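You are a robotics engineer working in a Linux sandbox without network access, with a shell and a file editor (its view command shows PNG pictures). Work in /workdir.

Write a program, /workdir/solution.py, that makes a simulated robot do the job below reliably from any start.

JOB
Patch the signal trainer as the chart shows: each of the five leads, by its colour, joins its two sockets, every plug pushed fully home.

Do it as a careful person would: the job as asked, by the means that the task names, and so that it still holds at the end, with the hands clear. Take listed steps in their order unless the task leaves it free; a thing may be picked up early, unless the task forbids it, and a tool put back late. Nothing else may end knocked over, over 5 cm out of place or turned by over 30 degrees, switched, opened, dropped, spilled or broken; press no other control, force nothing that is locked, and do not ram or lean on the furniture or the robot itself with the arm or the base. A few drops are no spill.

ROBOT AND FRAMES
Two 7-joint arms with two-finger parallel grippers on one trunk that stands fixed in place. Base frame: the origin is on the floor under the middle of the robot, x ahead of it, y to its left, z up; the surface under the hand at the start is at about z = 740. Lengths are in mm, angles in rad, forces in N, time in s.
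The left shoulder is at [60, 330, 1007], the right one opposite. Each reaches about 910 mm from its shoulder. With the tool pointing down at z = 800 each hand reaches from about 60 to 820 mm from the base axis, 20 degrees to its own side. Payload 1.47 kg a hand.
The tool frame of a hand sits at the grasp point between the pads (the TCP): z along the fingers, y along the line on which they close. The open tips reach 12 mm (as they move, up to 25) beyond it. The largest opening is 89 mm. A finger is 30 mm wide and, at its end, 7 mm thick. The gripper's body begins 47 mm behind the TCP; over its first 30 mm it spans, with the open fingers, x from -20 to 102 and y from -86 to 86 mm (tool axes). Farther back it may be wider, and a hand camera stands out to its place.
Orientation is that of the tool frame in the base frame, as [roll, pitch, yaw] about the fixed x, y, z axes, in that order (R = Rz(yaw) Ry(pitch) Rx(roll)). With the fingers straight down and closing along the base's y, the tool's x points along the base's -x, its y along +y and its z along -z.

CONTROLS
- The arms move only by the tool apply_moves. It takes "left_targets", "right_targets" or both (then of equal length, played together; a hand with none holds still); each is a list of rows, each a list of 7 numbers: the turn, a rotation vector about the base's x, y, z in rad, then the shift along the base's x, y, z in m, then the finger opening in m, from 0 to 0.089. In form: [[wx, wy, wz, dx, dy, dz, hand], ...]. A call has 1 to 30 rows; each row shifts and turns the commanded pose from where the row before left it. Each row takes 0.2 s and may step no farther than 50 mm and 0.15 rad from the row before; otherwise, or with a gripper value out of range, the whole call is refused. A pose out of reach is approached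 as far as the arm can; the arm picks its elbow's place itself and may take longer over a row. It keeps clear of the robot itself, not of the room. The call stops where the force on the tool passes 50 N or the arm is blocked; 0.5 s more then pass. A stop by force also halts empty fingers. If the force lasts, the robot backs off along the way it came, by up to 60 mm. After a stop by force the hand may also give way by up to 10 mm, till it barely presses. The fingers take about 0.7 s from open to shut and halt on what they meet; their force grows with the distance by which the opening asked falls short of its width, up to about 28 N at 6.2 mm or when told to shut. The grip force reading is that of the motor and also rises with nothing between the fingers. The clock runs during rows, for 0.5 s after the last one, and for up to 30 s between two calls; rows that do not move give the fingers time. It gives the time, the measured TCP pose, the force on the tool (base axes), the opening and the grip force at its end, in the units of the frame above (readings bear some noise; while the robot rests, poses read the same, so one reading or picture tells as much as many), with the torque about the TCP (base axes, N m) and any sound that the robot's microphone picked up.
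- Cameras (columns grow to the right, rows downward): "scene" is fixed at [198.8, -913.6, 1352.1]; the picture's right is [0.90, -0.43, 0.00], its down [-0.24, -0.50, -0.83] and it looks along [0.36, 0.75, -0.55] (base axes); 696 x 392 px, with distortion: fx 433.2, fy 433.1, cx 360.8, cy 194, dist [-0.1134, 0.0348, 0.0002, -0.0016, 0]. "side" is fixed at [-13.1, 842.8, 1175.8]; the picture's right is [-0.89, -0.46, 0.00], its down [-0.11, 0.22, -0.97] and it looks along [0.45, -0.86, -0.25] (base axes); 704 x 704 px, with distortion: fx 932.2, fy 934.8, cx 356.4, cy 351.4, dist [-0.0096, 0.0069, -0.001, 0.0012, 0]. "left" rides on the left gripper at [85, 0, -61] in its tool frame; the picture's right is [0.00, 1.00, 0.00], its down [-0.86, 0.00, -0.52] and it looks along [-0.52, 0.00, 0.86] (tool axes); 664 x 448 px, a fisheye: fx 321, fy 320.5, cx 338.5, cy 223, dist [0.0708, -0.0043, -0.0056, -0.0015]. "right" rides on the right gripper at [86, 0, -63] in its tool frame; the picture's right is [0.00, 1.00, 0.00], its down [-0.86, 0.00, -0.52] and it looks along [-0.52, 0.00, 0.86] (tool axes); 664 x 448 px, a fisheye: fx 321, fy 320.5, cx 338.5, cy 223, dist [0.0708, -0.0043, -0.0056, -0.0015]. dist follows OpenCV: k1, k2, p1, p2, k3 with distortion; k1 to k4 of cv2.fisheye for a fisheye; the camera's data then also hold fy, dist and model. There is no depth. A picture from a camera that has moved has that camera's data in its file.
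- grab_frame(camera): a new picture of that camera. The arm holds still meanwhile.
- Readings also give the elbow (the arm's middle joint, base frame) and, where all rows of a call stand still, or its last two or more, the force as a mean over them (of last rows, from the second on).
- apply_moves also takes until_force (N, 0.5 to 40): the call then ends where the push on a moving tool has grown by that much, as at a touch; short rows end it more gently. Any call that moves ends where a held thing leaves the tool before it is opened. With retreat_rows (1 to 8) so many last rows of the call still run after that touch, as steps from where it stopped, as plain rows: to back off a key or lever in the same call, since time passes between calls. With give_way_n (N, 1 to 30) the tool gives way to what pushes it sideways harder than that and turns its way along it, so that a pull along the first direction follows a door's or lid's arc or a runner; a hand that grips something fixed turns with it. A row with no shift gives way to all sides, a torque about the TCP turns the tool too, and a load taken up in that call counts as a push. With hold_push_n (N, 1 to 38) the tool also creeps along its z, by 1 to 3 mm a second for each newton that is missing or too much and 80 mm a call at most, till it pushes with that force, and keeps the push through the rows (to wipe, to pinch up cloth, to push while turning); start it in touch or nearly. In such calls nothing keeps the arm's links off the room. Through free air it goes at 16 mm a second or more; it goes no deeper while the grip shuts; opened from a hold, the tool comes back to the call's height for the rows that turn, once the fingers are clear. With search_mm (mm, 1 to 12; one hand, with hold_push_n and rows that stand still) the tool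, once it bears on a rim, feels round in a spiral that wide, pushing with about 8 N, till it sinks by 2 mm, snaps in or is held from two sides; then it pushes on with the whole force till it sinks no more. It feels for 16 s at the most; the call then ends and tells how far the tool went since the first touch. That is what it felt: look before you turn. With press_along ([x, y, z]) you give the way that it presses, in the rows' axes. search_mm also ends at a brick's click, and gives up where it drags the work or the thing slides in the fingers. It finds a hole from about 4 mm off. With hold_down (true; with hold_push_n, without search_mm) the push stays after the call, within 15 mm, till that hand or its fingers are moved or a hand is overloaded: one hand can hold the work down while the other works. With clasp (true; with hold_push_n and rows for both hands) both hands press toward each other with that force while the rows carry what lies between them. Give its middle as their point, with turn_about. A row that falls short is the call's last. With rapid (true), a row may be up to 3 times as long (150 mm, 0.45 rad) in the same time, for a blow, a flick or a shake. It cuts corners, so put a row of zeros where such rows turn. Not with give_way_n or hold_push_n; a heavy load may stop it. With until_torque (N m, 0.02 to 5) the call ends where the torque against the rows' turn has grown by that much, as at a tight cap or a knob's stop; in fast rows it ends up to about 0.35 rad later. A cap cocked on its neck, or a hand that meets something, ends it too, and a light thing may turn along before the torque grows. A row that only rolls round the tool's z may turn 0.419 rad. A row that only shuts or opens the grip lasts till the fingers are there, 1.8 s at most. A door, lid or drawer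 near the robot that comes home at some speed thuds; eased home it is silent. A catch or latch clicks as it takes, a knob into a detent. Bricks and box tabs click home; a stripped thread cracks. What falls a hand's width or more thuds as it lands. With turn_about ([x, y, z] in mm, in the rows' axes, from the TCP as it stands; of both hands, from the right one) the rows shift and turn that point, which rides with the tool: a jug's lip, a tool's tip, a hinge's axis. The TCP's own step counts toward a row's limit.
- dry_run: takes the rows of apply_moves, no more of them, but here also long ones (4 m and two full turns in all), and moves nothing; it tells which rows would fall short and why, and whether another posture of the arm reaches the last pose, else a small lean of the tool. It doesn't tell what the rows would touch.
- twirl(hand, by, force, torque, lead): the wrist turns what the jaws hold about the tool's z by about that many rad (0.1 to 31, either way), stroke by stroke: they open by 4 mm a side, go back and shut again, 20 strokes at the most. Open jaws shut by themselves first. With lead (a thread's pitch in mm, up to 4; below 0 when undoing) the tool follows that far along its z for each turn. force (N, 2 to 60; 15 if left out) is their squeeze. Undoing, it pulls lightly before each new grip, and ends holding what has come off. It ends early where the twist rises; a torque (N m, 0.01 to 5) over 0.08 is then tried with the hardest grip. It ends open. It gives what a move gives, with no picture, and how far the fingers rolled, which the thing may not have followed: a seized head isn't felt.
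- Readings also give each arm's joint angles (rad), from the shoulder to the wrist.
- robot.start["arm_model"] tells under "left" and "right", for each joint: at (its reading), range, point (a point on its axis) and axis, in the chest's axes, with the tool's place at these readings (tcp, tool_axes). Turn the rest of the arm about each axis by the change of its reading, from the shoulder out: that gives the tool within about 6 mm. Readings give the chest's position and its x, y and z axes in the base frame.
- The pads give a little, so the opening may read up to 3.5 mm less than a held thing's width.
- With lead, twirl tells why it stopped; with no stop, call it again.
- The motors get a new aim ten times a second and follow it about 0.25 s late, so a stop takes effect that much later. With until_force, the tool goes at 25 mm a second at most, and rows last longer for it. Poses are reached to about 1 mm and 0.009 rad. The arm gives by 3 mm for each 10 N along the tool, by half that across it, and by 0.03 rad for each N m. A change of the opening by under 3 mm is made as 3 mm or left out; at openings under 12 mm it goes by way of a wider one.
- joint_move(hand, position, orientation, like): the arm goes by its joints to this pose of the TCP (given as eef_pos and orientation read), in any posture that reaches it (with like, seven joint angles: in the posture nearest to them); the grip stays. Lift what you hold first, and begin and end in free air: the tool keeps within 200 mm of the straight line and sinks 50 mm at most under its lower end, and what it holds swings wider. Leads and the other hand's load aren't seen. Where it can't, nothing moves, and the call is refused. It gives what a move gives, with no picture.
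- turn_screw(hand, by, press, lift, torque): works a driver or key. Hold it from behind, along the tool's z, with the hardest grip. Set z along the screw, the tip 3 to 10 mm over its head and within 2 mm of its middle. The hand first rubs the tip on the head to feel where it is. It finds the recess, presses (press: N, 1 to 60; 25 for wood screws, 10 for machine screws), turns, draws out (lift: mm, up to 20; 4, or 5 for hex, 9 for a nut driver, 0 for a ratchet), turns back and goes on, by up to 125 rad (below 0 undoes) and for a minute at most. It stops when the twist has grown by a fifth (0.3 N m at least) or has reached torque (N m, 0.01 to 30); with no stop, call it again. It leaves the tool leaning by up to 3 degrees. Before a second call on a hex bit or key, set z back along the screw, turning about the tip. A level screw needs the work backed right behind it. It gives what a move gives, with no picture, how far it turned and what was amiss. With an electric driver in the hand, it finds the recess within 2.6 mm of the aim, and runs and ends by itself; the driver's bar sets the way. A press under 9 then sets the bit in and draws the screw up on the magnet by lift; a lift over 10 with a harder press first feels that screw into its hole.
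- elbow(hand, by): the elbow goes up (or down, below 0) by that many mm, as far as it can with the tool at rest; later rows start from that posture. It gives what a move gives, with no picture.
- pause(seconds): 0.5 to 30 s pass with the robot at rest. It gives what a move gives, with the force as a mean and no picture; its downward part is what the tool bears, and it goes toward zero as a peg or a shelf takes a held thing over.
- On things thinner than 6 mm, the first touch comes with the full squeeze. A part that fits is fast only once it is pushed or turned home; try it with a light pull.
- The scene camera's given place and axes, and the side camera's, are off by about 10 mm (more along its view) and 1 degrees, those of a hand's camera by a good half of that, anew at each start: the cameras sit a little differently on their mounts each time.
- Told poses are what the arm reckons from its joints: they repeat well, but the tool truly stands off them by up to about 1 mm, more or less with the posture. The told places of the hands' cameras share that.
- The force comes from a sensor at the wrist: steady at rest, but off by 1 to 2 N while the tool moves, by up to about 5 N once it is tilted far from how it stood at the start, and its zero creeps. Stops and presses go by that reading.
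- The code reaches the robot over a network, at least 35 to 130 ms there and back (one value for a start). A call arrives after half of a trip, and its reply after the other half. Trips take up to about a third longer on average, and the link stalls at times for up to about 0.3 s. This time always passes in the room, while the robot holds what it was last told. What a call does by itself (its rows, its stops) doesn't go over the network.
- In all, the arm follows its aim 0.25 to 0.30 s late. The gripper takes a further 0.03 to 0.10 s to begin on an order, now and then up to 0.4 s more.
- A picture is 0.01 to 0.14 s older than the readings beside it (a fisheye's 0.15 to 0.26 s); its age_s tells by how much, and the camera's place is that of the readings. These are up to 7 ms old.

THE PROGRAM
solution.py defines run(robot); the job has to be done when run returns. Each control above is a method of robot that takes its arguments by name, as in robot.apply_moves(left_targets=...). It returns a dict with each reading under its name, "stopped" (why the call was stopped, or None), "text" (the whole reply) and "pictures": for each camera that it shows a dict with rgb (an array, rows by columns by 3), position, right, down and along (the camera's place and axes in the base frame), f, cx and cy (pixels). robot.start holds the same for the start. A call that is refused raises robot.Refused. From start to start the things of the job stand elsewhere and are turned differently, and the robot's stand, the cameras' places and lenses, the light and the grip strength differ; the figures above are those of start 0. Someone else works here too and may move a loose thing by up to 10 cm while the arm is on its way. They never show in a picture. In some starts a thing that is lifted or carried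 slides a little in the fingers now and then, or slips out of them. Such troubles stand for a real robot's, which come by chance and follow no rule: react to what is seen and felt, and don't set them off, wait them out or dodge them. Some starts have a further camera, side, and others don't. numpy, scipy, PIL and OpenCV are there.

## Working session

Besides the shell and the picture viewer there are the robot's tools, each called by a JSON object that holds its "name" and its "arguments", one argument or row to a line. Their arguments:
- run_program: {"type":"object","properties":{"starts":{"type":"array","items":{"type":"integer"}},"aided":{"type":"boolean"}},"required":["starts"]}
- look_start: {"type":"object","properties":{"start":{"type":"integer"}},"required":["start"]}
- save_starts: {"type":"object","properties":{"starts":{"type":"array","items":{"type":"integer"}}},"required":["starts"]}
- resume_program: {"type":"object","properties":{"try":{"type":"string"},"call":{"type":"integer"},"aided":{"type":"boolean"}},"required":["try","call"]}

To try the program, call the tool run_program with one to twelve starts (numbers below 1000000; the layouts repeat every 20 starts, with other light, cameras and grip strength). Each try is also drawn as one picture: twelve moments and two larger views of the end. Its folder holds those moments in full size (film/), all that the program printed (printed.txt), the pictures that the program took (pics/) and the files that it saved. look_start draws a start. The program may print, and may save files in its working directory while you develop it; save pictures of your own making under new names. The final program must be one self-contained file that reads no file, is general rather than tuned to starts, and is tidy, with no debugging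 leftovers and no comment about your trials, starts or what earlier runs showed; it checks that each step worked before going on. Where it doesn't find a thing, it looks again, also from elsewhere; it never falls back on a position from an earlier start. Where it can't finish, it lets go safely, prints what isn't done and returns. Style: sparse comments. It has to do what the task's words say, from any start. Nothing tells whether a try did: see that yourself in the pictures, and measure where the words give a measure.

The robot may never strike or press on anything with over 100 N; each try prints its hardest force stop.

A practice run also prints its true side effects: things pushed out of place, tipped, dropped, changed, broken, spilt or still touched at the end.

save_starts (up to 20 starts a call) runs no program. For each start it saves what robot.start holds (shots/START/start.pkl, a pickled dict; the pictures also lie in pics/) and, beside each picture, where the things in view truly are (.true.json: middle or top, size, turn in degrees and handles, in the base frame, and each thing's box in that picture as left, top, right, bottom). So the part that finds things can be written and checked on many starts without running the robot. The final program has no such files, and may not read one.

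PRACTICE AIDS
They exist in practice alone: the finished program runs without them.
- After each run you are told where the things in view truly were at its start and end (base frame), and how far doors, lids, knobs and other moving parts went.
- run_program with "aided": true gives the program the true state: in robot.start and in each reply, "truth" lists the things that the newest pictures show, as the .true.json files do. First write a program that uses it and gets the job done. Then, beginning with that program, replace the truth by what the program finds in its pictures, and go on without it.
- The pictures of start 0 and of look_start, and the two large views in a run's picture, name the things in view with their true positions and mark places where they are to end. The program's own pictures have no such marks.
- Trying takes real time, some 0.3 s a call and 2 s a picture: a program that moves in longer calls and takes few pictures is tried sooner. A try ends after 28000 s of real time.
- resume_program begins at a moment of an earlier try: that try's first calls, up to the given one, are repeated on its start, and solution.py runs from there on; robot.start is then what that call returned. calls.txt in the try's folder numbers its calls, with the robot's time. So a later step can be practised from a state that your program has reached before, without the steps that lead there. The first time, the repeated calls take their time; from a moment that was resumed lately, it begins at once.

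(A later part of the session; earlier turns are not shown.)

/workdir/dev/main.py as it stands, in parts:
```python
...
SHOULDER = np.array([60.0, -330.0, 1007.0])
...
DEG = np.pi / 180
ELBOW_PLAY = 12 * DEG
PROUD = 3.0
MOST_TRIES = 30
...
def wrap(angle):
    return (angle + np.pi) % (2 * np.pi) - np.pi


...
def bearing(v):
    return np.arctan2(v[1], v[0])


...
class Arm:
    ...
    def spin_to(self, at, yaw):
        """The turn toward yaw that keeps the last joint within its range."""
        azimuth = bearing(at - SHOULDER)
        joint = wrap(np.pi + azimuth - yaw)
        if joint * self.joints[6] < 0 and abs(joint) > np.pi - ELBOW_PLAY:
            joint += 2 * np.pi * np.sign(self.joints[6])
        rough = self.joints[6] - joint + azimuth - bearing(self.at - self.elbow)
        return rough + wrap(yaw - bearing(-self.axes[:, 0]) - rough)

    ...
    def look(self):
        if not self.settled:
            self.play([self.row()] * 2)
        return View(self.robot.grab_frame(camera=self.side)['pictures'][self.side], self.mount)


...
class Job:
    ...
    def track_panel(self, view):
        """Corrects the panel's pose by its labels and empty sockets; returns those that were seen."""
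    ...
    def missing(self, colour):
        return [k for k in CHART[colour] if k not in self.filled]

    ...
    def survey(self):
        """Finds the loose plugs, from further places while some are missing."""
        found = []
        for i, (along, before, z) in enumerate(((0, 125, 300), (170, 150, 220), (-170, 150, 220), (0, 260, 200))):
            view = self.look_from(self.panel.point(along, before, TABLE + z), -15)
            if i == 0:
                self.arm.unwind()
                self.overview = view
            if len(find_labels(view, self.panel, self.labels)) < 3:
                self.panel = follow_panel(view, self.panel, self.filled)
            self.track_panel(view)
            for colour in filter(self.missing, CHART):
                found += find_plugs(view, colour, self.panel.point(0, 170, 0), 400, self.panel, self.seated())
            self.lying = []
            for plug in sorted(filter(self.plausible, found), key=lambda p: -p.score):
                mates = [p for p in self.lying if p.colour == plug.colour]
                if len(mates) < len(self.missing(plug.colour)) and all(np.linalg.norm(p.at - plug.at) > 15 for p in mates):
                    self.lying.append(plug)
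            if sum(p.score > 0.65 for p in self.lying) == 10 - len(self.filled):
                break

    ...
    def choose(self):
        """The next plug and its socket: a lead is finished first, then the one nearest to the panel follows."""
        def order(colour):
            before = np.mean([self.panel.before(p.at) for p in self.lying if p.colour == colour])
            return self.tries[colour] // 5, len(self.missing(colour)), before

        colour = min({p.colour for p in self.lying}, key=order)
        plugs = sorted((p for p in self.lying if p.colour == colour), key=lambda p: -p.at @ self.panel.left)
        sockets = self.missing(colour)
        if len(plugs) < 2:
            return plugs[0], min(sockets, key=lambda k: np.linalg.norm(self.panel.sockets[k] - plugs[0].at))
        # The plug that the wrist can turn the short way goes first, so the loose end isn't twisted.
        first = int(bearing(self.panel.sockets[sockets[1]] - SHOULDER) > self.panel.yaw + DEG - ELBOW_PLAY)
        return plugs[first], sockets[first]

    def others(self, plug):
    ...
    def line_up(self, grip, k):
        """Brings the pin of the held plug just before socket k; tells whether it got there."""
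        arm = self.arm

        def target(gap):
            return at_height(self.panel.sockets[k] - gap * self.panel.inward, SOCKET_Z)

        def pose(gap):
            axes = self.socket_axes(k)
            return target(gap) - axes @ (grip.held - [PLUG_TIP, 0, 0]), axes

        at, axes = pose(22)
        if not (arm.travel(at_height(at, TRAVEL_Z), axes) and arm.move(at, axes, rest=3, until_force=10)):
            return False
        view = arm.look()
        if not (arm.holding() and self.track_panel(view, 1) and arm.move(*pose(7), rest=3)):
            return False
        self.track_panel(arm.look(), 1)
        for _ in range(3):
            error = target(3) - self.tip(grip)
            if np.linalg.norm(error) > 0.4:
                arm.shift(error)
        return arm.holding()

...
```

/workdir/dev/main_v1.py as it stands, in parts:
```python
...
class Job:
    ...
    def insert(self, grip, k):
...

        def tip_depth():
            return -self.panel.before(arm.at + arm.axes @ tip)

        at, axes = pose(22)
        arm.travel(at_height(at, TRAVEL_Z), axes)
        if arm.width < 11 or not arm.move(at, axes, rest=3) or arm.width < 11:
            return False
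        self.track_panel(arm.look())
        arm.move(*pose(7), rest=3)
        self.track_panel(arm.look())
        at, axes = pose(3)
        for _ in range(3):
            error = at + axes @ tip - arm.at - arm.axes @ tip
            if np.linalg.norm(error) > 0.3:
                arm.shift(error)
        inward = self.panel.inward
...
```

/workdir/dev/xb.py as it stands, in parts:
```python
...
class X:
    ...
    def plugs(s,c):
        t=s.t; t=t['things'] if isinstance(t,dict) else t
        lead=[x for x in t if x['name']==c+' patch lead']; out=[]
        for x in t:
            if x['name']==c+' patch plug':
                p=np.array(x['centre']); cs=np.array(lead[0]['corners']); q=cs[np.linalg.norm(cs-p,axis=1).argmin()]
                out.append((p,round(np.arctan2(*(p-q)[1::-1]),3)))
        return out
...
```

```bash
cd /workdir/dev && cat tail.py build.sh sum.py; ls; ls ..
```

```text
# ---- development logging
import pickle as _pk, time as _tm, traceback as _tb
np.set_printoptions(precision=1, suppress=True, legacy='1.25', linewidth=200)
_G = [None]; _F = None; _LOG = []; _J = [None]; _N = [0]; _DEPTH = [0]
def _P(*a): print('  ' * _DEPTH[0], *a, file=_F, flush=True)
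def _s(x):
    if isinstance(x, Plug): return f'{x.colour}{x.at}@{np.degrees(x.yaw):.0f}/{x.score:.2f}'
    if isinstance(x, Grip): return f'Grip(sq={x.square},turn={np.degrees(x.turn):.0f},lean={np.degrees(np.arccos(min(1,-x.axes[2,2]))):.0f},w={x.opening},z={x.at[2]:.1f},held={getattr(x,"held",None)})'
    if isinstance(x, list) and len(x) > 10: return f'[{len(x)}]'
    if isinstance(x, (list, tuple)): return '[' + ', '.join(map(_s, x)) + ']'
    if isinstance(x, dict): return str(list(x))
    if isinstance(x, (View, Job, Panel)): return ''
    if isinstance(x, float): return f'{x:.2f}'
    return str(x)
def _wrap(f, name, enter):
    def g(*a, **k):
        if enter: _P('>', name, *map(_s, a)); _DEPTH[0] += 1
        t = _tm.process_time()
        if name == 'take': _G[0] = a[1]
        try: r = f(*a, **k)
        finally: _DEPTH[0] -= enter
        j = _J[0]; extra = ''
        if name in ('calibrate', 'track_panel') and j.panel: extra = f'{j.panel.middle} {np.degrees(j.panel.yaw):.2f} ' + (f'{j.arm.mount[:3]}' if name == 'calibrate' else '')
        if name == 'survey': extra = _s(j.lying)
        if name == 'take': extra = _s(a[1])
        if name == 'push_home': extra = str(j.arm.snapped)
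        if name == 'fit_mount': r_ = r[2]
        else: r_ = r
        _P('<', name, *([] if enter else map(_s, a[-1:] if name == 'standing_proud' else [])), '=', _s(r_), extra, f'cpu{_tm.process_time()-t:.1f}' if _tm.process_time()-t > 2 else '')
        return r
    return g
class _Spy:
    def __init__(s, r): s.r = r; s.start = r.start; s.Refused = r.Refused
    def __getattr__(s, name):
        def call(**k):
            try: r = getattr(s.r, name)(**k)
            except s.Refused as e: _P('REFUSED', name, str(e)[:300]); raise
            _N[0] += 1; j = _J[0]
            if name == 'grab_frame':
                a = j.arm; tag = [f.name for f in _tb.extract_stack() if f.name in vars(Job) and f.name != 'look_from'][-1]
                p = dict(r['pictures'][k['camera']]); p['rgb'] = cv2.imencode('.png', p['rgb'])[1]
                _LOG.append(dict(call=_N[0], tag=tag, pic=p, at=a.at, axes=a.axes, width=a.width, mount=a.mount, truth=r.get('truth'), filled=set(j.filled), panel=j.panel and (j.panel.middle, j.panel.yaw), grip=_G[0] and (_G[0].plug.colour, getattr(_G[0], 'held', None))))
                _P(f'#{_N[0]} PIC {len(_LOG)-1} {tag}')
            elif name != 'dry_run':
                side = 'left' if 'left_targets' in k else 'right'
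                text = [l for l in r['text'].split('\n') if not l.startswith(('left', 'right', 'chest', 'time', 'done')) and l.strip()]
                o = {x: y for x, y in k.items() if not x.endswith('targets') and x not in ('press_along', 'position', 'orientation', 'like')}
                _P(f'#{_N[0]} t{r["time_s"]:.0f} {side[0]} n{len(k.get(side+"_targets",[]))}', np.array(r[side+'_eef_pos']), 'F', np.array(r.get(side+'_mean force', r[side+'_wrist_force'])), 'w', r[side+'_grip_width'], 'J', np.array(r[side+'_joint angles'])[[0,2,6]], o or '', ' | '.join(text)[:260])
            return r
        return call
for _n in _ENTER if '_ENTER' in globals() else 'calibrate survey aim take set_down insert patch_one inspect secure line_up enter push_home drag haul_in'.split():
    if hasattr(Job, _n): setattr(Job, _n, _wrap(getattr(Job, _n), _n, 1))
for _n in 'track_panel plan free_spot choose'.split():
    if hasattr(Job, _n): setattr(Job, _n, _wrap(getattr(Job, _n), _n, 0))
for _n in 'fit_mount standing_proud pose_in_hand'.split():
    if _n in globals(): globals()[_n] = _wrap(globals()[_n], _n, 0)
def run(robot):
    global _F, MOST_TRIES
    MOST_TRIES = 17
    _F = open('log.txt', 'w'); _J[0] = j = Job(_Spy(robot))
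    try: (_experiment if '_experiment' in globals() else Job.work)(j)
    except Exception: _P(_tb.format_exc()); print('EXCEPTION', _tb.format_exc()[-300:])
    finally: _pk.dump(_LOG, open('log.pkl', 'wb')); _P('END', j.home, j.tries); print(len(j.home), list(j.tries.values()))
#!/bin/bash
# build.sh [experiment.py]
cd /workdir; cat dev/head.py dev/body.py > dev/main.py; cat dev/main.py dev/tail.py $1 > solution.py; python3 -m py_compile solution.py
import sys,re
# one line per attempt
for d in sys.argv[1:]:
    print('==',d); line=''; n=0
    for l in open(f'/workdir/runs/{d}/log.txt'):
        l=l.strip()
        m=re.match(r'#(\d+) PIC (\d+) (\w+)',l)
        if m: pic=m.group(2); call=m.group(1); n+=m.group(3)=='survey'
        if l.startswith('> patch_one') or l.startswith('> inspect') or l.startswith('END'):
            if line: print(line)
            line=f'p{pic} c{call} s{n} '+re.sub(r'\s+',' ',l.replace('> patch_one','').replace('747.','').replace('. ',' '))[:90]; n=0
        elif l.startswith('< aim') and 'Grip' not in l: line+=' AIM-NONE'
        elif l.startswith('< take'):
            m=re.search(r'= (\w+) Grip\(sq=(\w+),turn=(-?\d+),lean=(\d+),w=([\d.]+),z=([\d.]+)',l)
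            line+=(' take' if m[1]=='True' else ' TAKE-FAIL')+('' if m[2]=='True' else ' NSQ')+(f' turn{m[3]}' if m[3]!='0' else '')+(f' lean{m[4]}' if m[4]!='0' else '')+(f' z{m[6]}' if m[6]!='766.6' else '')+(f' w{w}' if abs(float(w)-14.4)>.5 else '')
        elif l.startswith('< line_up') and 'False' in l: line+=' LINEUP-FAIL'
        elif l.startswith('< enter') and 'False' in l: line+=' ENTER-FAIL'
        elif l.startswith('< push_home'): line+=f' F{fmax:.0f}'+(' snap' if 'True' in l else ' NOSNAP')
        elif l.startswith('> push_home'): fmax=0
        elif l.startswith('< standing_proud'): line+=' '+l.split('=')[1].strip()[:4]
        elif l.startswith('< pose_in_hand'): line+=' ih'+l.split('=')[1].strip()
        elif l.startswith('> set_down'): line+=' setdown'
        elif l.startswith('> drag'): line+=' DRAG'
        elif 'REFUSED' in l or 'Error' in l: line+=' '+l[:100]
        m=re.match(r'#\d+ t.*F \[(.*?)\] w ([\d.]+)',l)
        if m:
            w=m[2]; fmax=max(globals().get('fmax',0),-float(m[1].split()[0]))
            if 'search_mm' in l: line+=' search'
            if 'left the tool' in l: line+=f' LEFT(w{w})'
            if 'thud' in l: line+=' THUD'
            if 'passed' in l or 'blocked' in l: line+=' BLOCKED'
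    print(line)
__pycache__
ba0.py
body.py
build.sh
cams0.pkl
core.py
det.py
e1.py
e2.py
exp1.py
geo.py
head.py
ih0.py
ih1.py
ih2.py
ih3.py
jumps.py
lab.py
lg.py
lv.sh
m.py
main.py
main_v1.py
meas.py
meas2.py
mont.py
panel0.py
panels.pkl
show.py
sum.py
t1.py
t2.py
t3.py
tail.py
tr.py
truth.py
v1.py
xb.py
__pycache__
dev
pics
runs
shots
solution.py
start0
view
```

```bash
cd /workdir/dev && python3 - <<'E'
b=open('body.py').read(); h=open('head.py').read()
h=h.replace("ELBOW_PLAY = 12 * DEG\n","")
b=b.replace("""        \"\"\"The turn toward yaw that keeps the last joint within its range.\"\"\"
        azimuth = bearing(at - SHOULDER)
        joint = wrap(np.pi + azimuth - yaw)
        if joint * self.joints[6] < 0 and abs(joint) > np.pi - ELBOW_PLAY:
""","""        \"\"\"The turn toward yaw that keeps the last joint within its range, which a swing of the elbow widens.\"\"\"
        azimuth, swing = bearing(at - SHOULDER), (31 if self.joints[6] < 0 else 12) * DEG
        joint = wrap(np.pi + azimuth - yaw)
        if joint * self.joints[6] < 0 and abs(joint) > np.pi - swing:
""")
b=b.replace("""        plugs = sorted((p for p in self.lying if p.colour == colour), key=lambda p: -p.at @ self.panel.left)
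        sockets = self.missing(colour)
        if len(plugs) < 2:
            return plugs[0], min(sockets, key=lambda k: np.linalg.norm(self.panel.sockets[k] - plugs[0].at))
        # The plug that the wrist can turn the short way goes first, so the loose end isn't twisted.
        first = int(bearing(self.panel.sockets[sockets[1]] - SHOULDER) > self.panel.yaw + DEG - ELBOW_PLAY)
        return plugs[first], sockets[first]
""","""        # The wrist turns the right-hand plug the short way; that one goes first, so the loose end isn't twisted.
        plug = min((p for p in self.lying if p.colour == colour), key=lambda p: p.at @ self.panel.left)
        return plug, max(self.missing(colour))
""")
b=b.replace("self.track_panel(view, 1)","self.track_panel(view)").replace("self.track_panel(arm.look(), 1)","self.track_panel(arm.look())")
open('body.py','w').write(b); open('head.py','w').write(h)
E
./build.sh; grep -n "ELBOW_PLAY" main.py; ls ../runs | tail -20
```

```text
011_start10
011_start13
011_start7
012_start1
012_start10
012_start12
012_start16
012_start19
012_start3
012_start4
012_start6
013_start100
013_start101
013_start102
013_start103
013_start107
013_start112
013_start113
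013_start116
014_start107
```

{"name": "run_program", "arguments": {
  "starts": [203,213,216,200,207,219],
  "aided": true
}}

```text
start 203: the program ran to its end; ended at 547 s after 330 calls; force stops 0; side effects: none; picture: runs/015_start203/film.png
truly, at the start (base frame, mm): red patch lead middle [625.0, -148.0, 743.0]; red patch plug middle [665.0, 36.0, 747.0], turned -9.0 degrees; red patch plug middle [584.0, -331.0, 747.0], turned 0.0 degrees; blue patch lead middle [572.0, -251.0, 743.0]; blue patch plug middle [564.0, -63.0, 747.0], turned 109.0 degrees; blue patch plug middle [582.0, -439.0, 747.0], turned 92.0 degrees; yellow patch lead middle [453.0, -132.0, 743.0]; yellow patch plug middle [424.0, 54.0, 747.0], turned 12.0 degrees; yellow patch plug middle [480.0, -317.0, 747.0], turned -177.0 degrees; green patch lead middle [506.0, -212.0, 743.0]; green patch plug middle [508.0, -24.0, 747.0], turned 178.0 degrees; green patch plug middle [504.0, -400.0, 747.0], turned 5.0 degrees; white patch lead middle [411.0, -218.0, 743.0]; white patch plug middle [419.0, -30.0, 747.0], turned 2.0 degrees; white patch plug middle [403.0, -406.0, 747.0], turned 172.0 degrees; brass thumb nut middle [469.0, 68.0, 747.0], turned -90.0 degrees
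truly, at the end (base frame, mm): red patch lead middle [625.0, -172.0, 763.0]; red patch plug middle [651.0, -87.0, 786.0], turned -78.0 degrees; red patch plug middle [670.0, -296.0, 786.0], turned 102.0 degrees; blue patch lead middle [620.0, -214.0, 765.0]; blue patch plug middle [654.0, -122.0, 786.0], turned -79.0 degrees; blue patch plug middle [672.0, -331.0, 786.0], turned 100.0 degrees; yellow patch lead middle [561.0, -218.0, 765.0]; yellow patch plug middle [660.0, -191.0, 786.0], turned -61.0 degrees; yellow patch plug middle [663.0, -226.0, 786.0], turned -158.0 degrees; green patch lead middle [573.0, -321.0, 763.0]; green patch plug middle [666.0, -261.0, 786.0], turned 71.0 degrees; green patch plug middle [675.0, -366.0, 786.0], turned 118.0 degrees; white patch lead middle [578.0, -425.0, 765.0]; white patch plug middle [678.0, -401.0, 786.0], turned -176.0 degrees; white patch plug middle [681.0, -436.0, 786.0], turned 135.0 degrees; signal trainer middle [730.0, -238.0, 795.0], turned -85.0 degrees
10 [3, 2, 2, 2, 2]

start 213: the program ran to its end; ended at 597 s after 362 calls; force stops 0; side effects: none; picture: runs/015_start213/film.png
truly, at the start (base frame, mm): red patch lead middle [505.0, -269.0, 744.0]; red patch plug middle [561.0, -93.0, 747.0], turned -39.0 degrees; red patch plug middle [491.0, -455.0, 747.0], turned 173.0 degrees; blue patch lead middle [468.0, -172.0, 744.0]; blue patch plug middle [506.0, 12.0, 747.0], turned -161.0 degrees; blue patch plug middle [451.0, -359.0, 747.0], turned 32.0 degrees; yellow patch lead middle [373.0, -230.0, 743.0]; yellow patch plug middle [373.0, -42.0, 747.0], turned -19.0 degrees; yellow patch plug middle [373.0, -418.0, 747.0], turned -165.0 degrees; green patch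 lead middle [495.0, -175.0, 743.0]; green patch plug middle [468.0, 8.0, 747.0], turned -142.0 degrees; green patch plug middle [528.0, -359.0, 747.0], turned -13.0 degrees; white patch lead middle [305.0, -164.0, 743.0]; white patch plug middle [304.0, 24.0, 747.0], turned 5.0 degrees; white patch plug middle [305.0, -352.0, 747.0], turned 174.0 degrees; brass thumb nut middle [369.0, 68.0, 747.0], turned -90.0 degrees
truly, at the end (base frame, mm): red patch lead middle [479.0, -143.0, 766.0]; red patch plug middle [565.0, -42.0, 786.0], turned 10.0 degrees; red patch plug middle [563.0, -252.0, 786.0], turned 162.0 degrees; blue patch lead middle [509.0, -179.0, 766.0]; blue patch plug middle [565.0, -76.0, 786.0], turned 85.0 degrees; blue patch plug middle [563.0, -287.0, 786.0], turned 93.0 degrees; yellow patch lead middle [462.0, -163.0, 765.0]; yellow patch plug middle [564.0, -146.0, 786.0], turned -18.0 degrees; yellow patch plug middle [563.0, -182.0, 786.0], turned 123.0 degrees; green patch lead middle [488.0, -236.0, 764.0]; green patch plug middle [563.0, -217.0, 786.0], turned -72.0 degrees; green patch plug middle [562.0, -321.0, 786.0], turned 120.0 degrees; white patch lead middle [460.0, -371.0, 765.0]; white patch plug middle [563.0, -357.0, 786.0], turned -79.0 degrees; white patch plug middle [561.0, -392.0, 786.0], turned -130.0 degrees; signal trainer middle [629.0, -200.0, 795.0], turned -91.0 degrees
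10 [3, 2, 2, 3, 2]

start 216: the program ran to its end; ended at 565 s after 348 calls; force stops 0; side effects: none; picture: runs/015_start216/film.png
truly, at the start (base frame, mm): red patch lead middle [567.0, -284.0, 743.0]; red patch plug middle [598.0, -99.0, 747.0], turned -25.0 degrees; red patch plug middle [537.0, -470.0, 747.0], turned 179.0 degrees; blue patch lead middle [585.0, -363.0, 743.0]; blue patch plug middle [641.0, -184.0, 747.0], turned 84.0 degrees; blue patch plug middle [554.0, -548.0, 747.0], turned 40.0 degrees; yellow patch lead middle [423.0, -330.0, 743.0]; yellow patch plug middle [423.0, -142.0, 747.0], turned -19.0 degrees; yellow patch plug middle [423.0, -518.0, 747.0], turned -165.0 degrees; green patch lead middle [485.0, -318.0, 743.0]; green patch plug middle [500.0, -130.0, 747.0], turned 175.0 degrees; green patch plug middle [471.0, -505.0, 747.0], turned 1.0 degrees; white patch lead middle [380.0, -327.0, 743.0]; white patch plug middle [385.0, -139.0, 747.0], turned 3.0 degrees; white patch plug middle [375.0, -515.0, 747.0], turned 172.0 degrees; brass thumb nut middle [419.0, -32.0, 747.0], turned -90.0 degrees
truly, at the end (base frame, mm): red patch lead middle [552.0, -300.0, 766.0]; red patch plug middle [644.0, -200.0, 786.0], turned -63.0 degrees; red patch plug middle [633.0, -409.0, 786.0], turned -109.0 degrees; blue patch lead middle [588.0, -323.0, 763.0]; blue patch plug middle [643.0, -234.0, 786.0], turned -89.0 degrees; blue patch plug middle [631.0, -444.0, 786.0], turned 92.0 degrees; yellow patch lead middle [537.0, -317.0, 765.0]; yellow patch plug middle [639.0, -304.0, 786.0], turned 69.0 degrees; yellow patch plug middle [637.0, -339.0, 786.0], turned 172.0 degrees; green patch lead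 middle [535.0, -420.0, 764.0]; green patch plug middle [635.0, -374.0, 786.0], turned 76.0 degrees; green patch plug middle [629.0, -479.0, 786.0], turned 142.0 degrees; white patch lead middle [525.0, -524.0, 764.0]; white patch plug middle [627.0, -514.0, 786.0], turned 12.0 degrees; white patch plug middle [626.0, -549.0, 786.0], turned -132.0 degrees; signal trainer middle [701.0, -360.0, 795.0], turned -93.0 degrees
10 [2, 4, 2, 2, 2]

start 200: the program ran to its end; ended at 604 s after 351 calls; force stops 0; side effects: none; picture: runs/015_start200/film.png
truly, at the start (base frame, mm): red patch lead middle [484.0, -251.0, 743.0]; red patch plug middle [478.0, -64.0, 747.0], turned -32.0 degrees; red patch plug middle [499.0, -438.0, 747.0], turned -147.0 degrees; blue patch lead middle [503.0, -242.0, 744.0]; blue patch plug middle [512.0, -63.0, 747.0], turned -151.0 degrees; blue patch plug middle [463.0, -417.0, 747.0], turned -122.0 degrees; yellow patch lead middle [390.0, -175.0, 743.0]; yellow patch plug middle [415.0, 11.0, 747.0], turned 4.0 degrees; yellow patch plug middle [366.0, -362.0, 747.0], turned 155.0 degrees; green patch lead middle [408.0, -276.0, 743.0]; green patch plug middle [420.0, -89.0, 747.0], turned 138.0 degrees; green patch plug middle [401.0, -464.0, 747.0], turned 33.0 degrees; white patch lead middle [321.0, -231.0, 743.0]; white patch plug middle [330.0, -43.0, 747.0], turned 2.0 degrees; white patch plug middle [310.0, -419.0, 747.0], turned 171.0 degrees; iron yoke middle [459.0, 50.0, 753.0], turned -90.0 degrees
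truly, at the end (base frame, mm): red patch lead middle [511.0, -211.0, 764.0]; red patch plug middle [547.0, -122.0, 786.0], turned -76.0 degrees; red patch plug middle [573.0, -331.0, 786.0], turned 103.0 degrees; blue patch lead middle [518.0, -251.0, 764.0]; blue patch plug middle [552.0, -157.0, 786.0], turned -78.0 degrees; blue patch plug middle [576.0, -366.0, 786.0], turned 101.0 degrees; yellow patch lead middle [461.0, -257.0, 765.0]; yellow patch plug middle [559.0, -227.0, 786.0], turned -5.0 degrees; yellow patch plug middle [564.0, -261.0, 786.0], turned 112.0 degrees; green patch lead middle [478.0, -359.0, 763.0]; green patch plug middle [569.0, -296.0, 786.0], turned 79.0 degrees; green patch plug middle [581.0, -400.0, 786.0], turned 170.0 degrees; white patch lead middle [486.0, -463.0, 765.0]; white patch plug middle [586.0, -435.0, 786.0], turned -102.0 degrees; white patch plug middle [589.0, -470.0, 786.0], turned 156.0 degrees; signal trainer middle [631.0, -271.0, 795.0], turned -83.0 degrees
10 [2, 3, 2, 2, 2]

start 207: the program ran to its end; ended at 583 s after 345 calls; force stops 0; side effects: none; picture: runs/015_start207/film.png
truly, at the start (base frame, mm): red patch lead middle [501.0, -308.0, 743.0]; red patch plug middle [481.0, -121.0, 747.0], turned 3.0 degrees; red patch plug middle [520.0, -495.0, 747.0], turned -175.0 degrees; blue patch lead middle [448.0, -279.0, 743.0]; blue patch plug middle [446.0, -91.0, 747.0], turned -170.0 degrees; blue patch plug middle [452.0, -467.0, 747.0], turned -7.0 degrees; yellow patch lead middle [373.0, -330.0, 743.0]; yellow patch plug middle [373.0, -142.0, 747.0], turned -19.0 degrees; yellow patch plug middle [373.0, -518.0, 747.0], turned -165.0 degrees; green patch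 lead middle [407.0, -329.0, 743.0]; green patch plug middle [405.0, -141.0, 747.0], turned 179.0 degrees; green patch plug middle [409.0, -517.0, 747.0], turned 6.0 degrees; white patch lead middle [311.0, -268.0, 743.0]; white patch plug middle [310.0, -80.0, 747.0], turned 5.0 degrees; white patch plug middle [310.0, -456.0, 747.0], turned 174.0 degrees; iron yoke middle [459.0, 0.0, 753.0], turned -90.0 degrees
truly, at the end (base frame, mm): red patch lead middle [469.0, -301.0, 763.0]; red patch plug middle [544.0, -189.0, 786.0], turned 91.0 degrees; red patch plug middle [564.0, -398.0, 786.0], turned -102.0 degrees; blue patch lead middle [472.0, -336.0, 766.0]; blue patch plug middle [546.0, -224.0, 786.0], turned 33.0 degrees; blue patch plug middle [567.0, -432.0, 786.0], turned -132.0 degrees; yellow patch lead middle [454.0, -321.0, 765.0]; yellow patch plug middle [554.0, -293.0, 786.0], turned 9.0 degrees; yellow patch plug middle [556.0, -328.0, 786.0], turned -118.0 degrees; green patch lead middle [468.0, -423.0, 763.0]; green patch plug middle [560.0, -363.0, 786.0], turned 56.0 degrees; green patch plug middle [571.0, -467.0, 786.0], turned 124.0 degrees; white patch lead middle [474.0, -528.0, 765.0]; white patch plug middle [573.0, -502.0, 786.0], turned -135.0 degrees; white patch plug middle [577.0, -537.0, 786.0], turned -106.0 degrees; signal trainer middle [624.0, -339.0, 795.0], turned -85.0 degrees
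10 [3, 2, 2, 2, 2]

start 219: the program ran to its end; ended at 583 s after 359 calls; force stops 0; side effects: none; picture: runs/015_start219/film.png
truly, at the start (base frame, mm): red patch lead middle [511.0, -122.0, 743.0]; red patch plug middle [516.0, 66.0, 747.0], turned -5.0 degrees; red patch plug middle [505.0, -310.0, 747.0], turned 178.0 degrees; blue patch lead middle [520.0, -265.0, 743.0]; blue patch plug middle [525.0, -77.0, 747.0], turned -173.0 degrees; blue patch plug middle [516.0, -453.0, 747.0], turned -10.0 degrees; yellow patch lead middle [373.0, -230.0, 743.0]; yellow patch plug middle [373.0, -42.0, 747.0], turned -19.0 degrees; yellow patch plug middle [373.0, -418.0, 747.0], turned -165.0 degrees; green patch lead middle [428.0, -221.0, 743.0]; green patch plug middle [430.0, -33.0, 747.0], turned 179.0 degrees; green patch plug middle [427.0, -409.0, 747.0], turned 5.0 degrees; white patch lead middle [320.0, -213.0, 743.0]; white patch plug middle [306.0, -26.0, 747.0], turned 9.0 degrees; white patch plug middle [334.0, -401.0, 747.0], turned 178.0 degrees; iron yoke middle [459.0, 100.0, 753.0], turned -90.0 degrees
truly, at the end (base frame, mm): red patch lead middle [477.0, -110.0, 772.0]; red patch plug middle [547.0, -17.0, 786.0], turned -77.0 degrees; red patch plug middle [553.0, -228.0, 786.0], turned 95.0 degrees; blue patch lead middle [467.0, -159.0, 768.0]; blue patch plug middle [552.0, -53.0, 786.0], turned 85.0 degrees; blue patch plug middle [553.0, -262.0, 786.0], turned -113.0 degrees; yellow patch lead middle [451.0, -141.0, 765.0]; yellow patch plug middle [552.0, -122.0, 786.0], turned -27.0 degrees; yellow patch plug middle [553.0, -158.0, 786.0], turned 113.0 degrees; green patch lead middle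 [482.0, -210.0, 767.0]; green patch plug middle [553.0, -192.0, 786.0], turned 46.0 degrees; green patch plug middle [554.0, -297.0, 786.0], turned 99.0 degrees; white patch lead middle [453.0, -348.0, 765.0]; white patch plug middle [555.0, -333.0, 786.0], turned 163.0 degrees; white patch plug middle [555.0, -368.0, 786.0], turned 105.0 degrees; signal trainer middle [618.0, -174.0, 795.0], turned -89.0 degrees
10 [3, 3, 2, 2, 2]
```

```bash
cd /workdir/dev && python3 sum.py 015_start203 015_start213 015_start216 015_start200 015_start207 015_start219
```

```text
== 015_start203
p6 c15 s1  red[ 586.1 -329 ]@-101/0.89 7 take z769.9 F16 snap 0.00
p11 c42 s1  red[643.9 -30.4 ]@57/0.87 1 take NSQ turn-80 z769.6 w28.8 setdown
p13 c58 s1  red[573.4 1.6 ]@69/0.89 1 take F19 snap 0.00
p18 c90 s1  blue[ 582.9 -435.6 ]@-87/0.89 8 take F14 snap 0.00
p23 c115 s1  blue[565.3 -71.3 ]@71/0.93 2 take F21 snap 0.00
p28 c146 s1  green[ 505.7 -397.8 ]@-91/0.96 9 take F12 snap 0.00
p33 c174 s1  green[ 515.9 -101.9 ]@88/0.94 6 take F15 snap 0.00
p38 c203 s1  yellow[ 481.4 -315.2 ]@-81/0.90 5 take F11 snap 0.00
p43 c232 s1  yellow[437.8 17.8 ]@105/0.89 4 take F19 snap 0.00
p48 c263 s1  white[ 403.5 -403.6 ]@-93/0.96 11 take F14 snap 0.50
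p53 c291 s1  white[ 457.4 -189.6 ]@103/0.98 10 take F17 snap 1.50
p57 c320 s0 > inspect 0.00 0.00 0.50 0.00 0.50 1.00 0.50 0.50 1.50 1.00
p62 c330 s0 END {1, 2, 4, 5, 6, 7, 8, 9, 10, 11} {'red': 3, 'blue': 2, 'yellow': 2, 'green': 2, 'white
== 015_start213
p6 c15 s1  red[ 490.3 -451.3 ]@-91/0.93 7 take F15 snap -1.0
p11 c45 s1  red[546.9 -79.7 ]@26/0.95 1 AIM-NONE DRAG TAKE-FAIL z765.4 w2.3
p13 c59 s1  red[ 474.9 -112.1 ]@25/0.91 1 take z769.9 search F18 snap 0.00
p18 c92 s1  green[ 527.4 -356.3 ]@-83/0.94 9 take NSQ lean20 z770.2 w15.6 setdown
p20 c108 s1  blue[ 450.6 -359.4 ]@-93/0.96 8 take F22 snap -0.5
p25 c138 s1  blue[500.4 -14.4 ]@67/0.88 2 take lean4 z767.3 F20 snap 0.00
p30 c171 s1  green[ 492.7 -337.4 ]@-78/0.95 9 take F14 snap -0.5
p35 c201 s1  green[458.6 -42.8 ]@74/0.96 6 take F14 snap 0.00
p40 c233 s1  yellow[ 372.8 -414.6 ]@-90/0.93 5 take F16 snap 0.00
p45 c262 s1  yellow[376.8 -36.4 ]@54/0.91 4 take F14 snap -0.5
p50 c291 s1  white[ 303.1 -350.2 ]@-92/0.91 11 take search F17 snap 1.00
p55 c323 s1  white[ 340.8 -135.7 ]@101/0.99 10 take F13 snap 0.00
p59 c352 s0 > inspect 0.00 0.00 0.00 0.00 0.00 0.00 0.00 0.00 0.50 2.00
p64 c362 s0 END {1, 2, 4, 5, 6, 7, 8, 9, 10, 11} {'red': 3, 'blue': 2, 'yellow': 2, 'green': 3, 'white
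== 015_start216
p6 c15 s1  blue[ 554 -545.5 ]@-96/0.85 8 take F21 snap 0.00
p11 c44 s1  blue[ 638.4 -192.4 ]@56/0.85 2 AIM-NONE DRAG TAKE-FAIL z765.4 w0.4
p13 c58 s1  blue[ 638.1 -192.3 ]@56/0.85 2 AIM-NONE DRAG TAKE-FAIL z765.4 w2.9
p15 c73 s1  blue[ 582 -241.2 ]@37/0.90 2 take F16 snap 0.00
p20 c102 s1  red[ 531.6 -497 ]@-56/0.86 7 take F13 snap -0.5
p25 c132 s1  red[ 582 -163 ]@46/0.82 1 take F16 snap 0.00
p30 c159 s1  green[ 470.4 -502.4 ]@-95/0.91 9 take F15 snap 0.50
p35 c188 s1  green[ 499.8 -195.2 ]@80/0.91 6 take search F21 snap 0.00
p40 c219 s1  yellow[ 422.7 -515.7 ]@-91/0.89 5 take F20 snap 0.00
p45 c248 s1  yellow[ 424.9 -143.8 ]@74/0.85 4 take F19 snap 0.00
p50 c280 s1  white[ 373.8 -514.2 ]@-93/0.92 11 take F14 snap 1.00
p55 c310 s1  white[ 416.3 -282.2 ]@101/0.96 10 take F11 snap 0.50
p59 c338 s0 > inspect 0.50 0.50 1.00 0.00 0.50 0.00 0.50 0.50 1.00 1.00
p64 c348 s0 END {1, 2, 4, 5, 6, 7, 8, 9, 10, 11} {'red': 2, 'blue': 4, 'yellow': 2, 'green': 2, 'white
== 015_start200
p6 c15 s1  blue[ 463.3 -414.4 ]@-87/0.95 8 take F13 snap -0.5
p11 c44 s1  blue[507 -99.8 ]@68/0.96 2 take NSQ turn-90 z769.6 w26.1 setdown
p13 c62 s1  blue[ 451.3 -138.3 ]@73/0.96 2 take F20 snap -0.5
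p18 c94 s1  red[ 499.6 -435.9 ]@-87/0.95 7 take F15 snap -1.0
p23 c123 s1  red[480.4 -73.7 ]@68/0.94 1 take F20 snap -0.5
p28 c157 s1  green[ 401.8 -461.5 ]@-93/0.97 9 take F23 snap -0.5
p33 c188 s1  green[ 424.2 -137.3 ]@87/0.96 6 take F16 snap -0.5
p38 c219 s1  yellow[ 366.8 -359.2 ]@-98/0.90 5 take F19 snap -1.0
p43 c251 s1  yellow[415.6 -1 ]@80/0.89 4 take F14 snap 0.50
p48 c281 s1  white[ 309.7 -417 ]@-94/0.95 11 take F21 snap 0.50
p53 c312 s1  white[ 371.6 -239.7 ]@92/0.99 10 take F16 snap 0.00
p57 c341 s0 > inspect -0.5 -0.5 2.00 -0.5 -0.5 0.00 0.00 0.50 0.00 0.00
p62 c351 s0 END {1, 2, 4, 5, 6, 7, 8, 9, 10, 11} {'red': 2, 'blue': 3, 'yellow': 2, 'green': 2, 'white
== 015_start207
p6 c15 s1  red[ 520.6 -491.7 ]@-84/0.91 7 take NSQ lean12 z768.8 w15.6 setdown
p8 c32 s1  red[ 487.3 -424.6 ]@-72/0.92 7 take F12 snap -0.5
p13 c61 s1  red[ 487.8 -129.6 ]@69/0.88 1 take lean4 z767.3 F15 snap -0.5
p18 c91 s1  blue[ 452.5 -464.4 ]@-89/0.93 8 take F18 snap -0.5
p23 c122 s1  blue[ 445.4 -162.4 ]@80/0.94 2 take F11 snap 0.00
p28 c152 s1  green[ 410 -513.7 ]@-90/0.97 9 take F23 snap -0.5
p33 c184 s1  green[ 410.6 -202.5 ]@88/0.93 6 take F21 snap 0.00
p38 c216 s1  yellow[ 374.3 -515.5 ]@-90/0.90 5 take F16 snap 0.00
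p43 c245 s1  yellow[ 376.8 -143.1 ]@65/0.91 4 take F11 snap -0.5
p48 c276 s1  white[ 310.4 -453.8 ]@-91/0.96 11 take F16 snap 0.00
p53 c305 s1  white[ 354.1 -292.4 ]@102/0.99 10 take F19 snap 0.50
p57 c335 s0 > inspect -1.0 0.00 1.00 0.00 0.00 0.00 0.00 0.50 0.50 0.00
p62 c345 s0 END {1, 2, 4, 5, 6, 7, 8, 9, 10, 11} {'red': 3, 'blue': 2, 'yellow': 2, 'green': 2, 'white
== 015_start219
p7 c17 s2  red[ 505.1 -308 ]@-92/0.94 7 take z769.9 F13 snap -1.0
p12 c45 s1  red[508 12.7 ]@67/0.89 1 take NSQ lean20 z770.2 w15.1 setdown
p14 c61 s1  red[464.8 5.9 ]@66/0.91 1 take search F26 NOSNAP 0.00
p19 c93 s1  blue[ 515.9 -451.7 ]@-91/0.85 8 take F13 snap 0.00
p24 c121 s1  blue[519.9 -69.3 ]@64/0.91 2 take NSQ lean20 z770.2 w15.6 setdown THUD
p26 c139 s1  blue[488.8 -23.4 ]@58/0.74 2 take z769.9 w15.1 F19 snap -0.5
p31 c169 s1  green[ 426.6 -406.7 ]@-91/0.94 9 take F13 snap -1.0
p36 c199 s1  green[430.2 -37.7 ]@70/0.92 6 take z769.9 F18 snap -1.0
p41 c230 s1  yellow[ 372.4 -415.9 ]@-91/0.86 5 take F16 snap -0.5
p46 c260 s1  yellow[379.6 -38.8 ]@50/0.87 4 take F21 snap -1.0
p51 c291 s1  white[ 332.3 -401.1 ]@-86/0.92 11 take F22 snap -0.5
p56 c319 s1  white[ 334.3 -112.1 ]@102/0.99 10 take F22 snap -0.5
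p60 c349 s0 > inspect 0.00 -0.5 -1.0 -0.5 0.00 -0.5 0.00 -0.5 0.00 0.00
p65 c359 s0 END {1, 2, 4, 5, 6, 7, 8, 9, 10, 11} {'red': 3, 'blue': 3, 'yellow': 2, 'green': 2, 'white
```

View /workdir/runs/015_start219/film.png

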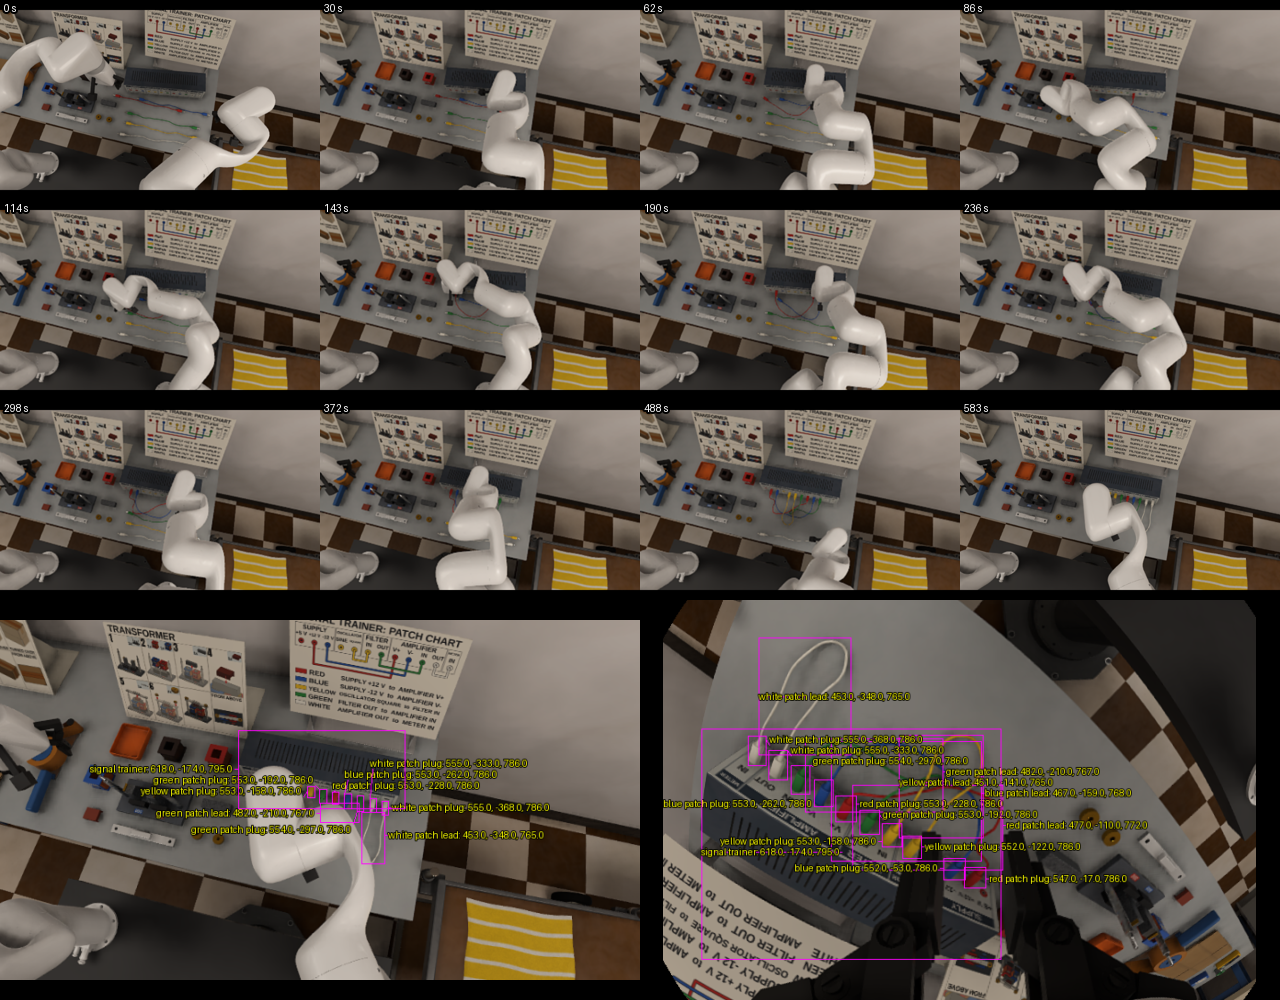

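```bash
cd /workdir/dev && awk '/#61 /,/#94 /' ../runs/015_start219/log.txt | cut -c1-330; cat lg.py; grep -n "THUD\|thud" ../runs/015_start219/log.txt | cut -c1-300
```

```text
   #61 PIC 14 survey
   #62 t102 r n0 [ 454.8 -218.6 1039.6] F [-0.5 -0.1 -0.7] w 24.0 J [-0.   0.3 -3. ] {'hand': 'right'} 
   < track_panel = [1, 2, 5, 6, 9, 10, 11, 3] [ 578.4 -202.8  786.2] 7.34  
 < survey = None [white[304.9 -27.1 747. ]@95/0.98, white[ 332.3 -400.3  747. ]@-86/0.96, green[429.3 -35.8 747. ]@90/0.94, green[ 426.5 -406.8  747. ]@-91/0.94, red[464.8   5.9 747. ]@66/0.91, yellow[372.5 -44.9 747. ]@90/0.89, blue[ 515.5 -450.7  747. ]@-92/0.88, yellow[ 372.5 -415.4  747. ]@-90/0.88, blue[525.  -80.1 747. ]@8
 < choose = [red[464.8   5.9 747. ]@66/0.91, 1]  
 > patch_one  red[464.8   5.9 747. ]@66/0.91 1
   > aim  red[464.8   5.9 747. ]@66/0.91
     < plan = Grip(sq=True,turn=0,lean=0,w=24,z=766.6,held=None)  
     #63 t108 r n12 [461.8  -1.9 884.8] F [-0.   0.2 -0.6] w 24.0 J [ 2.7 -1.7 -3. ]  
     #64 PIC 15 aim
     < plan = Grip(sq=True,turn=0,lean=0,w=24,z=766.6,held=None)  
   < aim = [red[465.3   6.1 747. ]@66/0.97, Grip(sq=True,turn=0,lean=0,w=24,z=766.6,held=None)]  
   > take  Grip(sq=True,turn=0,lean=0,w=24,z=766.6,held=None)
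     #65 t109 r n3 [462.4  -1.7 884.7] F [ 0.1 -0.2 -0.3] w 24.0 J [ 2.7 -1.7 -3. ]  
     #66 t114 r n4 [462.1  -1.  782.9] F [-0.3  0.1  0. ] w 24.0 J [ 2.8 -1.9 -2.9] {'until_force': 6} 
     #67 t115 r n1 [462.1  -1.  783. ] F [ 0.   0.  -0.1] w 24.0 J [ 2.8 -1.9 -2.9]  
     #68 t117 r n8 [462.   -0.8 766.9] F [-0.1  0.  -0.2] w 24.0 J [ 2.8 -1.9 -2.9] {'until_force': 2.5} 
     #69 t118 r n3 [462.1  -0.7 766.8] F [-0.1  0.  -0.2] w 14.5 J [ 2.8 -1.9 -2.9]  
   < take = True Grip(sq=True,turn=0,lean=0,w=24,z=766.6,held=[-7.6 -0.  19.7]) 
   #70 t120 r n2 [462.1  -0.6 830.4] F [-0.1  0.2 -0.3] w 14.5 J [ 2.7 -1.8 -2.9]  
   #71 t121 r n2 [466.  -34.4 884.8] F [-0.1  0.  -0.6] w 14.5 J [ 2.6 -1.6 -3. ]  
   > insert  Grip(sq=True,turn=0,lean=0,w=24,z=766.6,held=[-7.6 -0.  19.7]) 1
     > line_up  Grip(sq=True,turn=0,lean=0,w=24,z=766.6,held=[-7.6 -0.  19.7]) 1
       #72 t123 r n10 [501.2 -54.3 885. ] F [-0.2  0.1 -0.7] w 14.5 J [ 2.6 -1.8 -2.2]  
       #73 t128 r n5 [499.9 -54.  805.2] F [ 0.2  0.1 -0.5] w 14.5 J [ 2.7 -1.9 -2.1] {'until_force': 10} 
       #74 PIC 16 line_up
       < track_panel = [5, 6, 0, 1, 3, 4] [ 580.5 -203.8  786.2] 7.10  
       #75 t129 r n4 [517.8 -53.  805.4] F [ 0.3 -0.3 -0.4] w 14.5 J [ 2.7 -2.  -2.1]  
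       #76 PIC 17 line_up
       < track_panel = [4, 5, 1, 2, 3, 6] [ 580.3 -203.5  786.2] 6.96  
       #77 t131 r n2 [522.  -52.  806.4] F [-0.1  0.5 -0.4] w 14.5 J [ 2.7 -2.  -2.1]  
       #78 t132 r n2 [521.9 -51.9 805.3] F [ 0.   0.4 -0.3] w 14.5 J [ 2.7 -2.  -2.1]  
       #79 t133 r n2 [522.2 -52.8 806.4] F [-0.4 -0.3 -0.4] w 14.5 J [ 2.7 -2.  -2.1]  
     < line_up = True  
     > enter  Grip(sq=True,turn=0,lean=0,w=24,z=766.6,held=[-7.6 -0.  19.7])
       #80 t135 r n8 [528.4 -50.6 805.6] F [-0.4  0.7 -0.6] w 14.5 J [ 2.7 -2.  -2.1] {'until_force': 7} stopped in row 8 (right hand): the force on the tool changed by as much as was asked; the commanded pose now lies on the row's line, as far along as the tool got
       #81 t137 r n3 [533.9 -49.8 806.3] F [-6.6 -1.6  1. ] w 14.5 J [ 2.8 -2.  -2.2] {'hold_push_n': 9, 'search_mm': 5} the right tool went since the first touch: [5.1, 0.8, 0.5] | stopped in row 3 (right hand): it sank and bears again, or is held from two sides; the commanded pose is now the measured one
     < enter = True  
     > push_home  Grip(sq=True,turn=0,lean=0,w=24,z=766.6,held=[-7.6 -0.  19.7]) [-0.4 -0.3 -0.4] 26
       #82 t139 r n5 [534.3 -49.6 806.5] F [-14.7  -6.    5.4] w 14.5 J [ 2.8 -2.  -2.2]  
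       #83 t140 r n3 [535.3 -49.  806.5] F [-18.6  -7.5   6.4] w 14.5 J [ 2.8 -2.  -2.2]  
       #84 t141 r n3 [535.4 -49.  806.5] F [-21.1  -7.5   5.6] w 14.5 J [ 2.8 -2.  -2.2]  
       #85 t143 r n3 [536.5 -49.1 806.2] F [-23.3  -6.9   5.6] w 14.5 J [ 2.8 -2.  -2.2]  
       #86 t144 r n3 [536.7 -49.1 806.2] F [-26.2  -7.7   5.4] w 14.5 J [ 2.8 -2.  -2.2]  
       #87 t145 r n2 [536.5 -49.3 805.8] F [-6.3  0.9 -2. ] w 14.5 J [ 2.8 -2.  -2.2]  
     < push_home = None False 
     #88 t147 r n3 [536.5 -49.3 805.8] F [-0.2  0.3 -0.1] w 24.5 J [ 2.8 -2.  -2.2]  
     #89 t148 r n2 [543.5 -50.1 886.9] F [ 0.1  0.1 -0.6] w 24.5 J [ 2.7 -1.9 -2.2]  
     > secure  1 False
       #90 t149 r n2 [543.3 -49.4 887.1] F [-0.1  0.3 -0.4] w 24.5 J [ 2.7 -1.9 -2.2]  
       #91 PIC 18 secure
       < track_panel = [1, 3, 4, 5, 6, 7, 0, 2, 8, 9] [ 579.7 -203.1  786.2] 7.23  
       < standing_proud 1 = 0.00  
     < secure = None  
   < insert = None  
 < patch_one = None  
 > survey 
   #92 t151 r n9 [ 455.6 -218.4 1039.8] F [-0.7 -0.2  0. ] w 24.5 J [ 2.  -1.3 -2.5]  
   #93 PIC 19 survey
   #94 t154 r n0 [ 455.5 -218.6 1039.5] F [-0.1  0.1 -0.6] w 24.5 J [ 0.3 -0.1 -3. ] {'hand': 'right'} 
import sys,pickle; sys.path.insert(0,'/workdir/dev')
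from main import *
import main
np.set_printoptions(precision=1,suppress=True,legacy='1.25',linewidth=200)
def load(run): return pickle.load(open(f'/workdir/runs/{run}/log.pkl','rb'))
def view(e):
    p=dict(e['pic']); p['rgb']=cv2.imdecode(p['rgb'],1); return View(p,e['mount'])
def things(e,name):
    t=e['truth']; t=t['things'] if isinstance(t,dict) else (t or [])
    return [np.array(x['centre']) for x in t if x['name']==name]
def tile(ims,cols,out='/workdir/view/a.png'):
    ims=list(ims)
    while len(ims)%cols: ims.append(ims[0]*0)
    cv2.imwrite(out,np.vstack([np.hstack(ims[i:i+cols]) for i in range(0,len(ims),cols)])[...,::-1])
def prep(rgb,label,crop=None,sc=1,gamma=.8):
    im=rgb[::-1,::-1]
    if crop: im=im[crop[1]:crop[3],crop[0]:crop[2]]
    im=cv2.resize(np.ascontiguousarray(im),None,fx=sc,fy=sc,interpolation=cv2.INTER_CUBIC if sc>1 else cv2.INTER_AREA)
    im=(255*(im/255)**gamma).astype(np.uint8); cv2.putText(im,label,(4,14),0,.5,(255,255,0),1); return im
if __name__=='__main__':
    # lg.py cols scale crop|- run:i,j,k ...
    cols,sc=int(sys.argv[1]),float(sys.argv[2]); crop=None if sys.argv[3]=='-' else list(map(int,sys.argv[3].split(','))); ims=[]
    for a in sys.argv[4:]:
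        run,ids=a.split(':'); L=load(run)
        ids=[i for i,e in enumerate(L) if e['tag']==ids] if ids[0].isalpha() else map(int,ids.split(','))
        ims+=[prep(cv2.imdecode(L[i]['pic']['rgb'],1),f"{run[-2:]} {i} {L[i]['tag']} #{L[i]['call']}",crop,sc) for i in ids]
    tile(ims,cols)
247:   #135 t224 r n3 [481.5 -27.2 865.4] F [ 0.  -0.7 -0.3] w 24.5 J [-0.3  1.1 -2.7]  heard: thud
```

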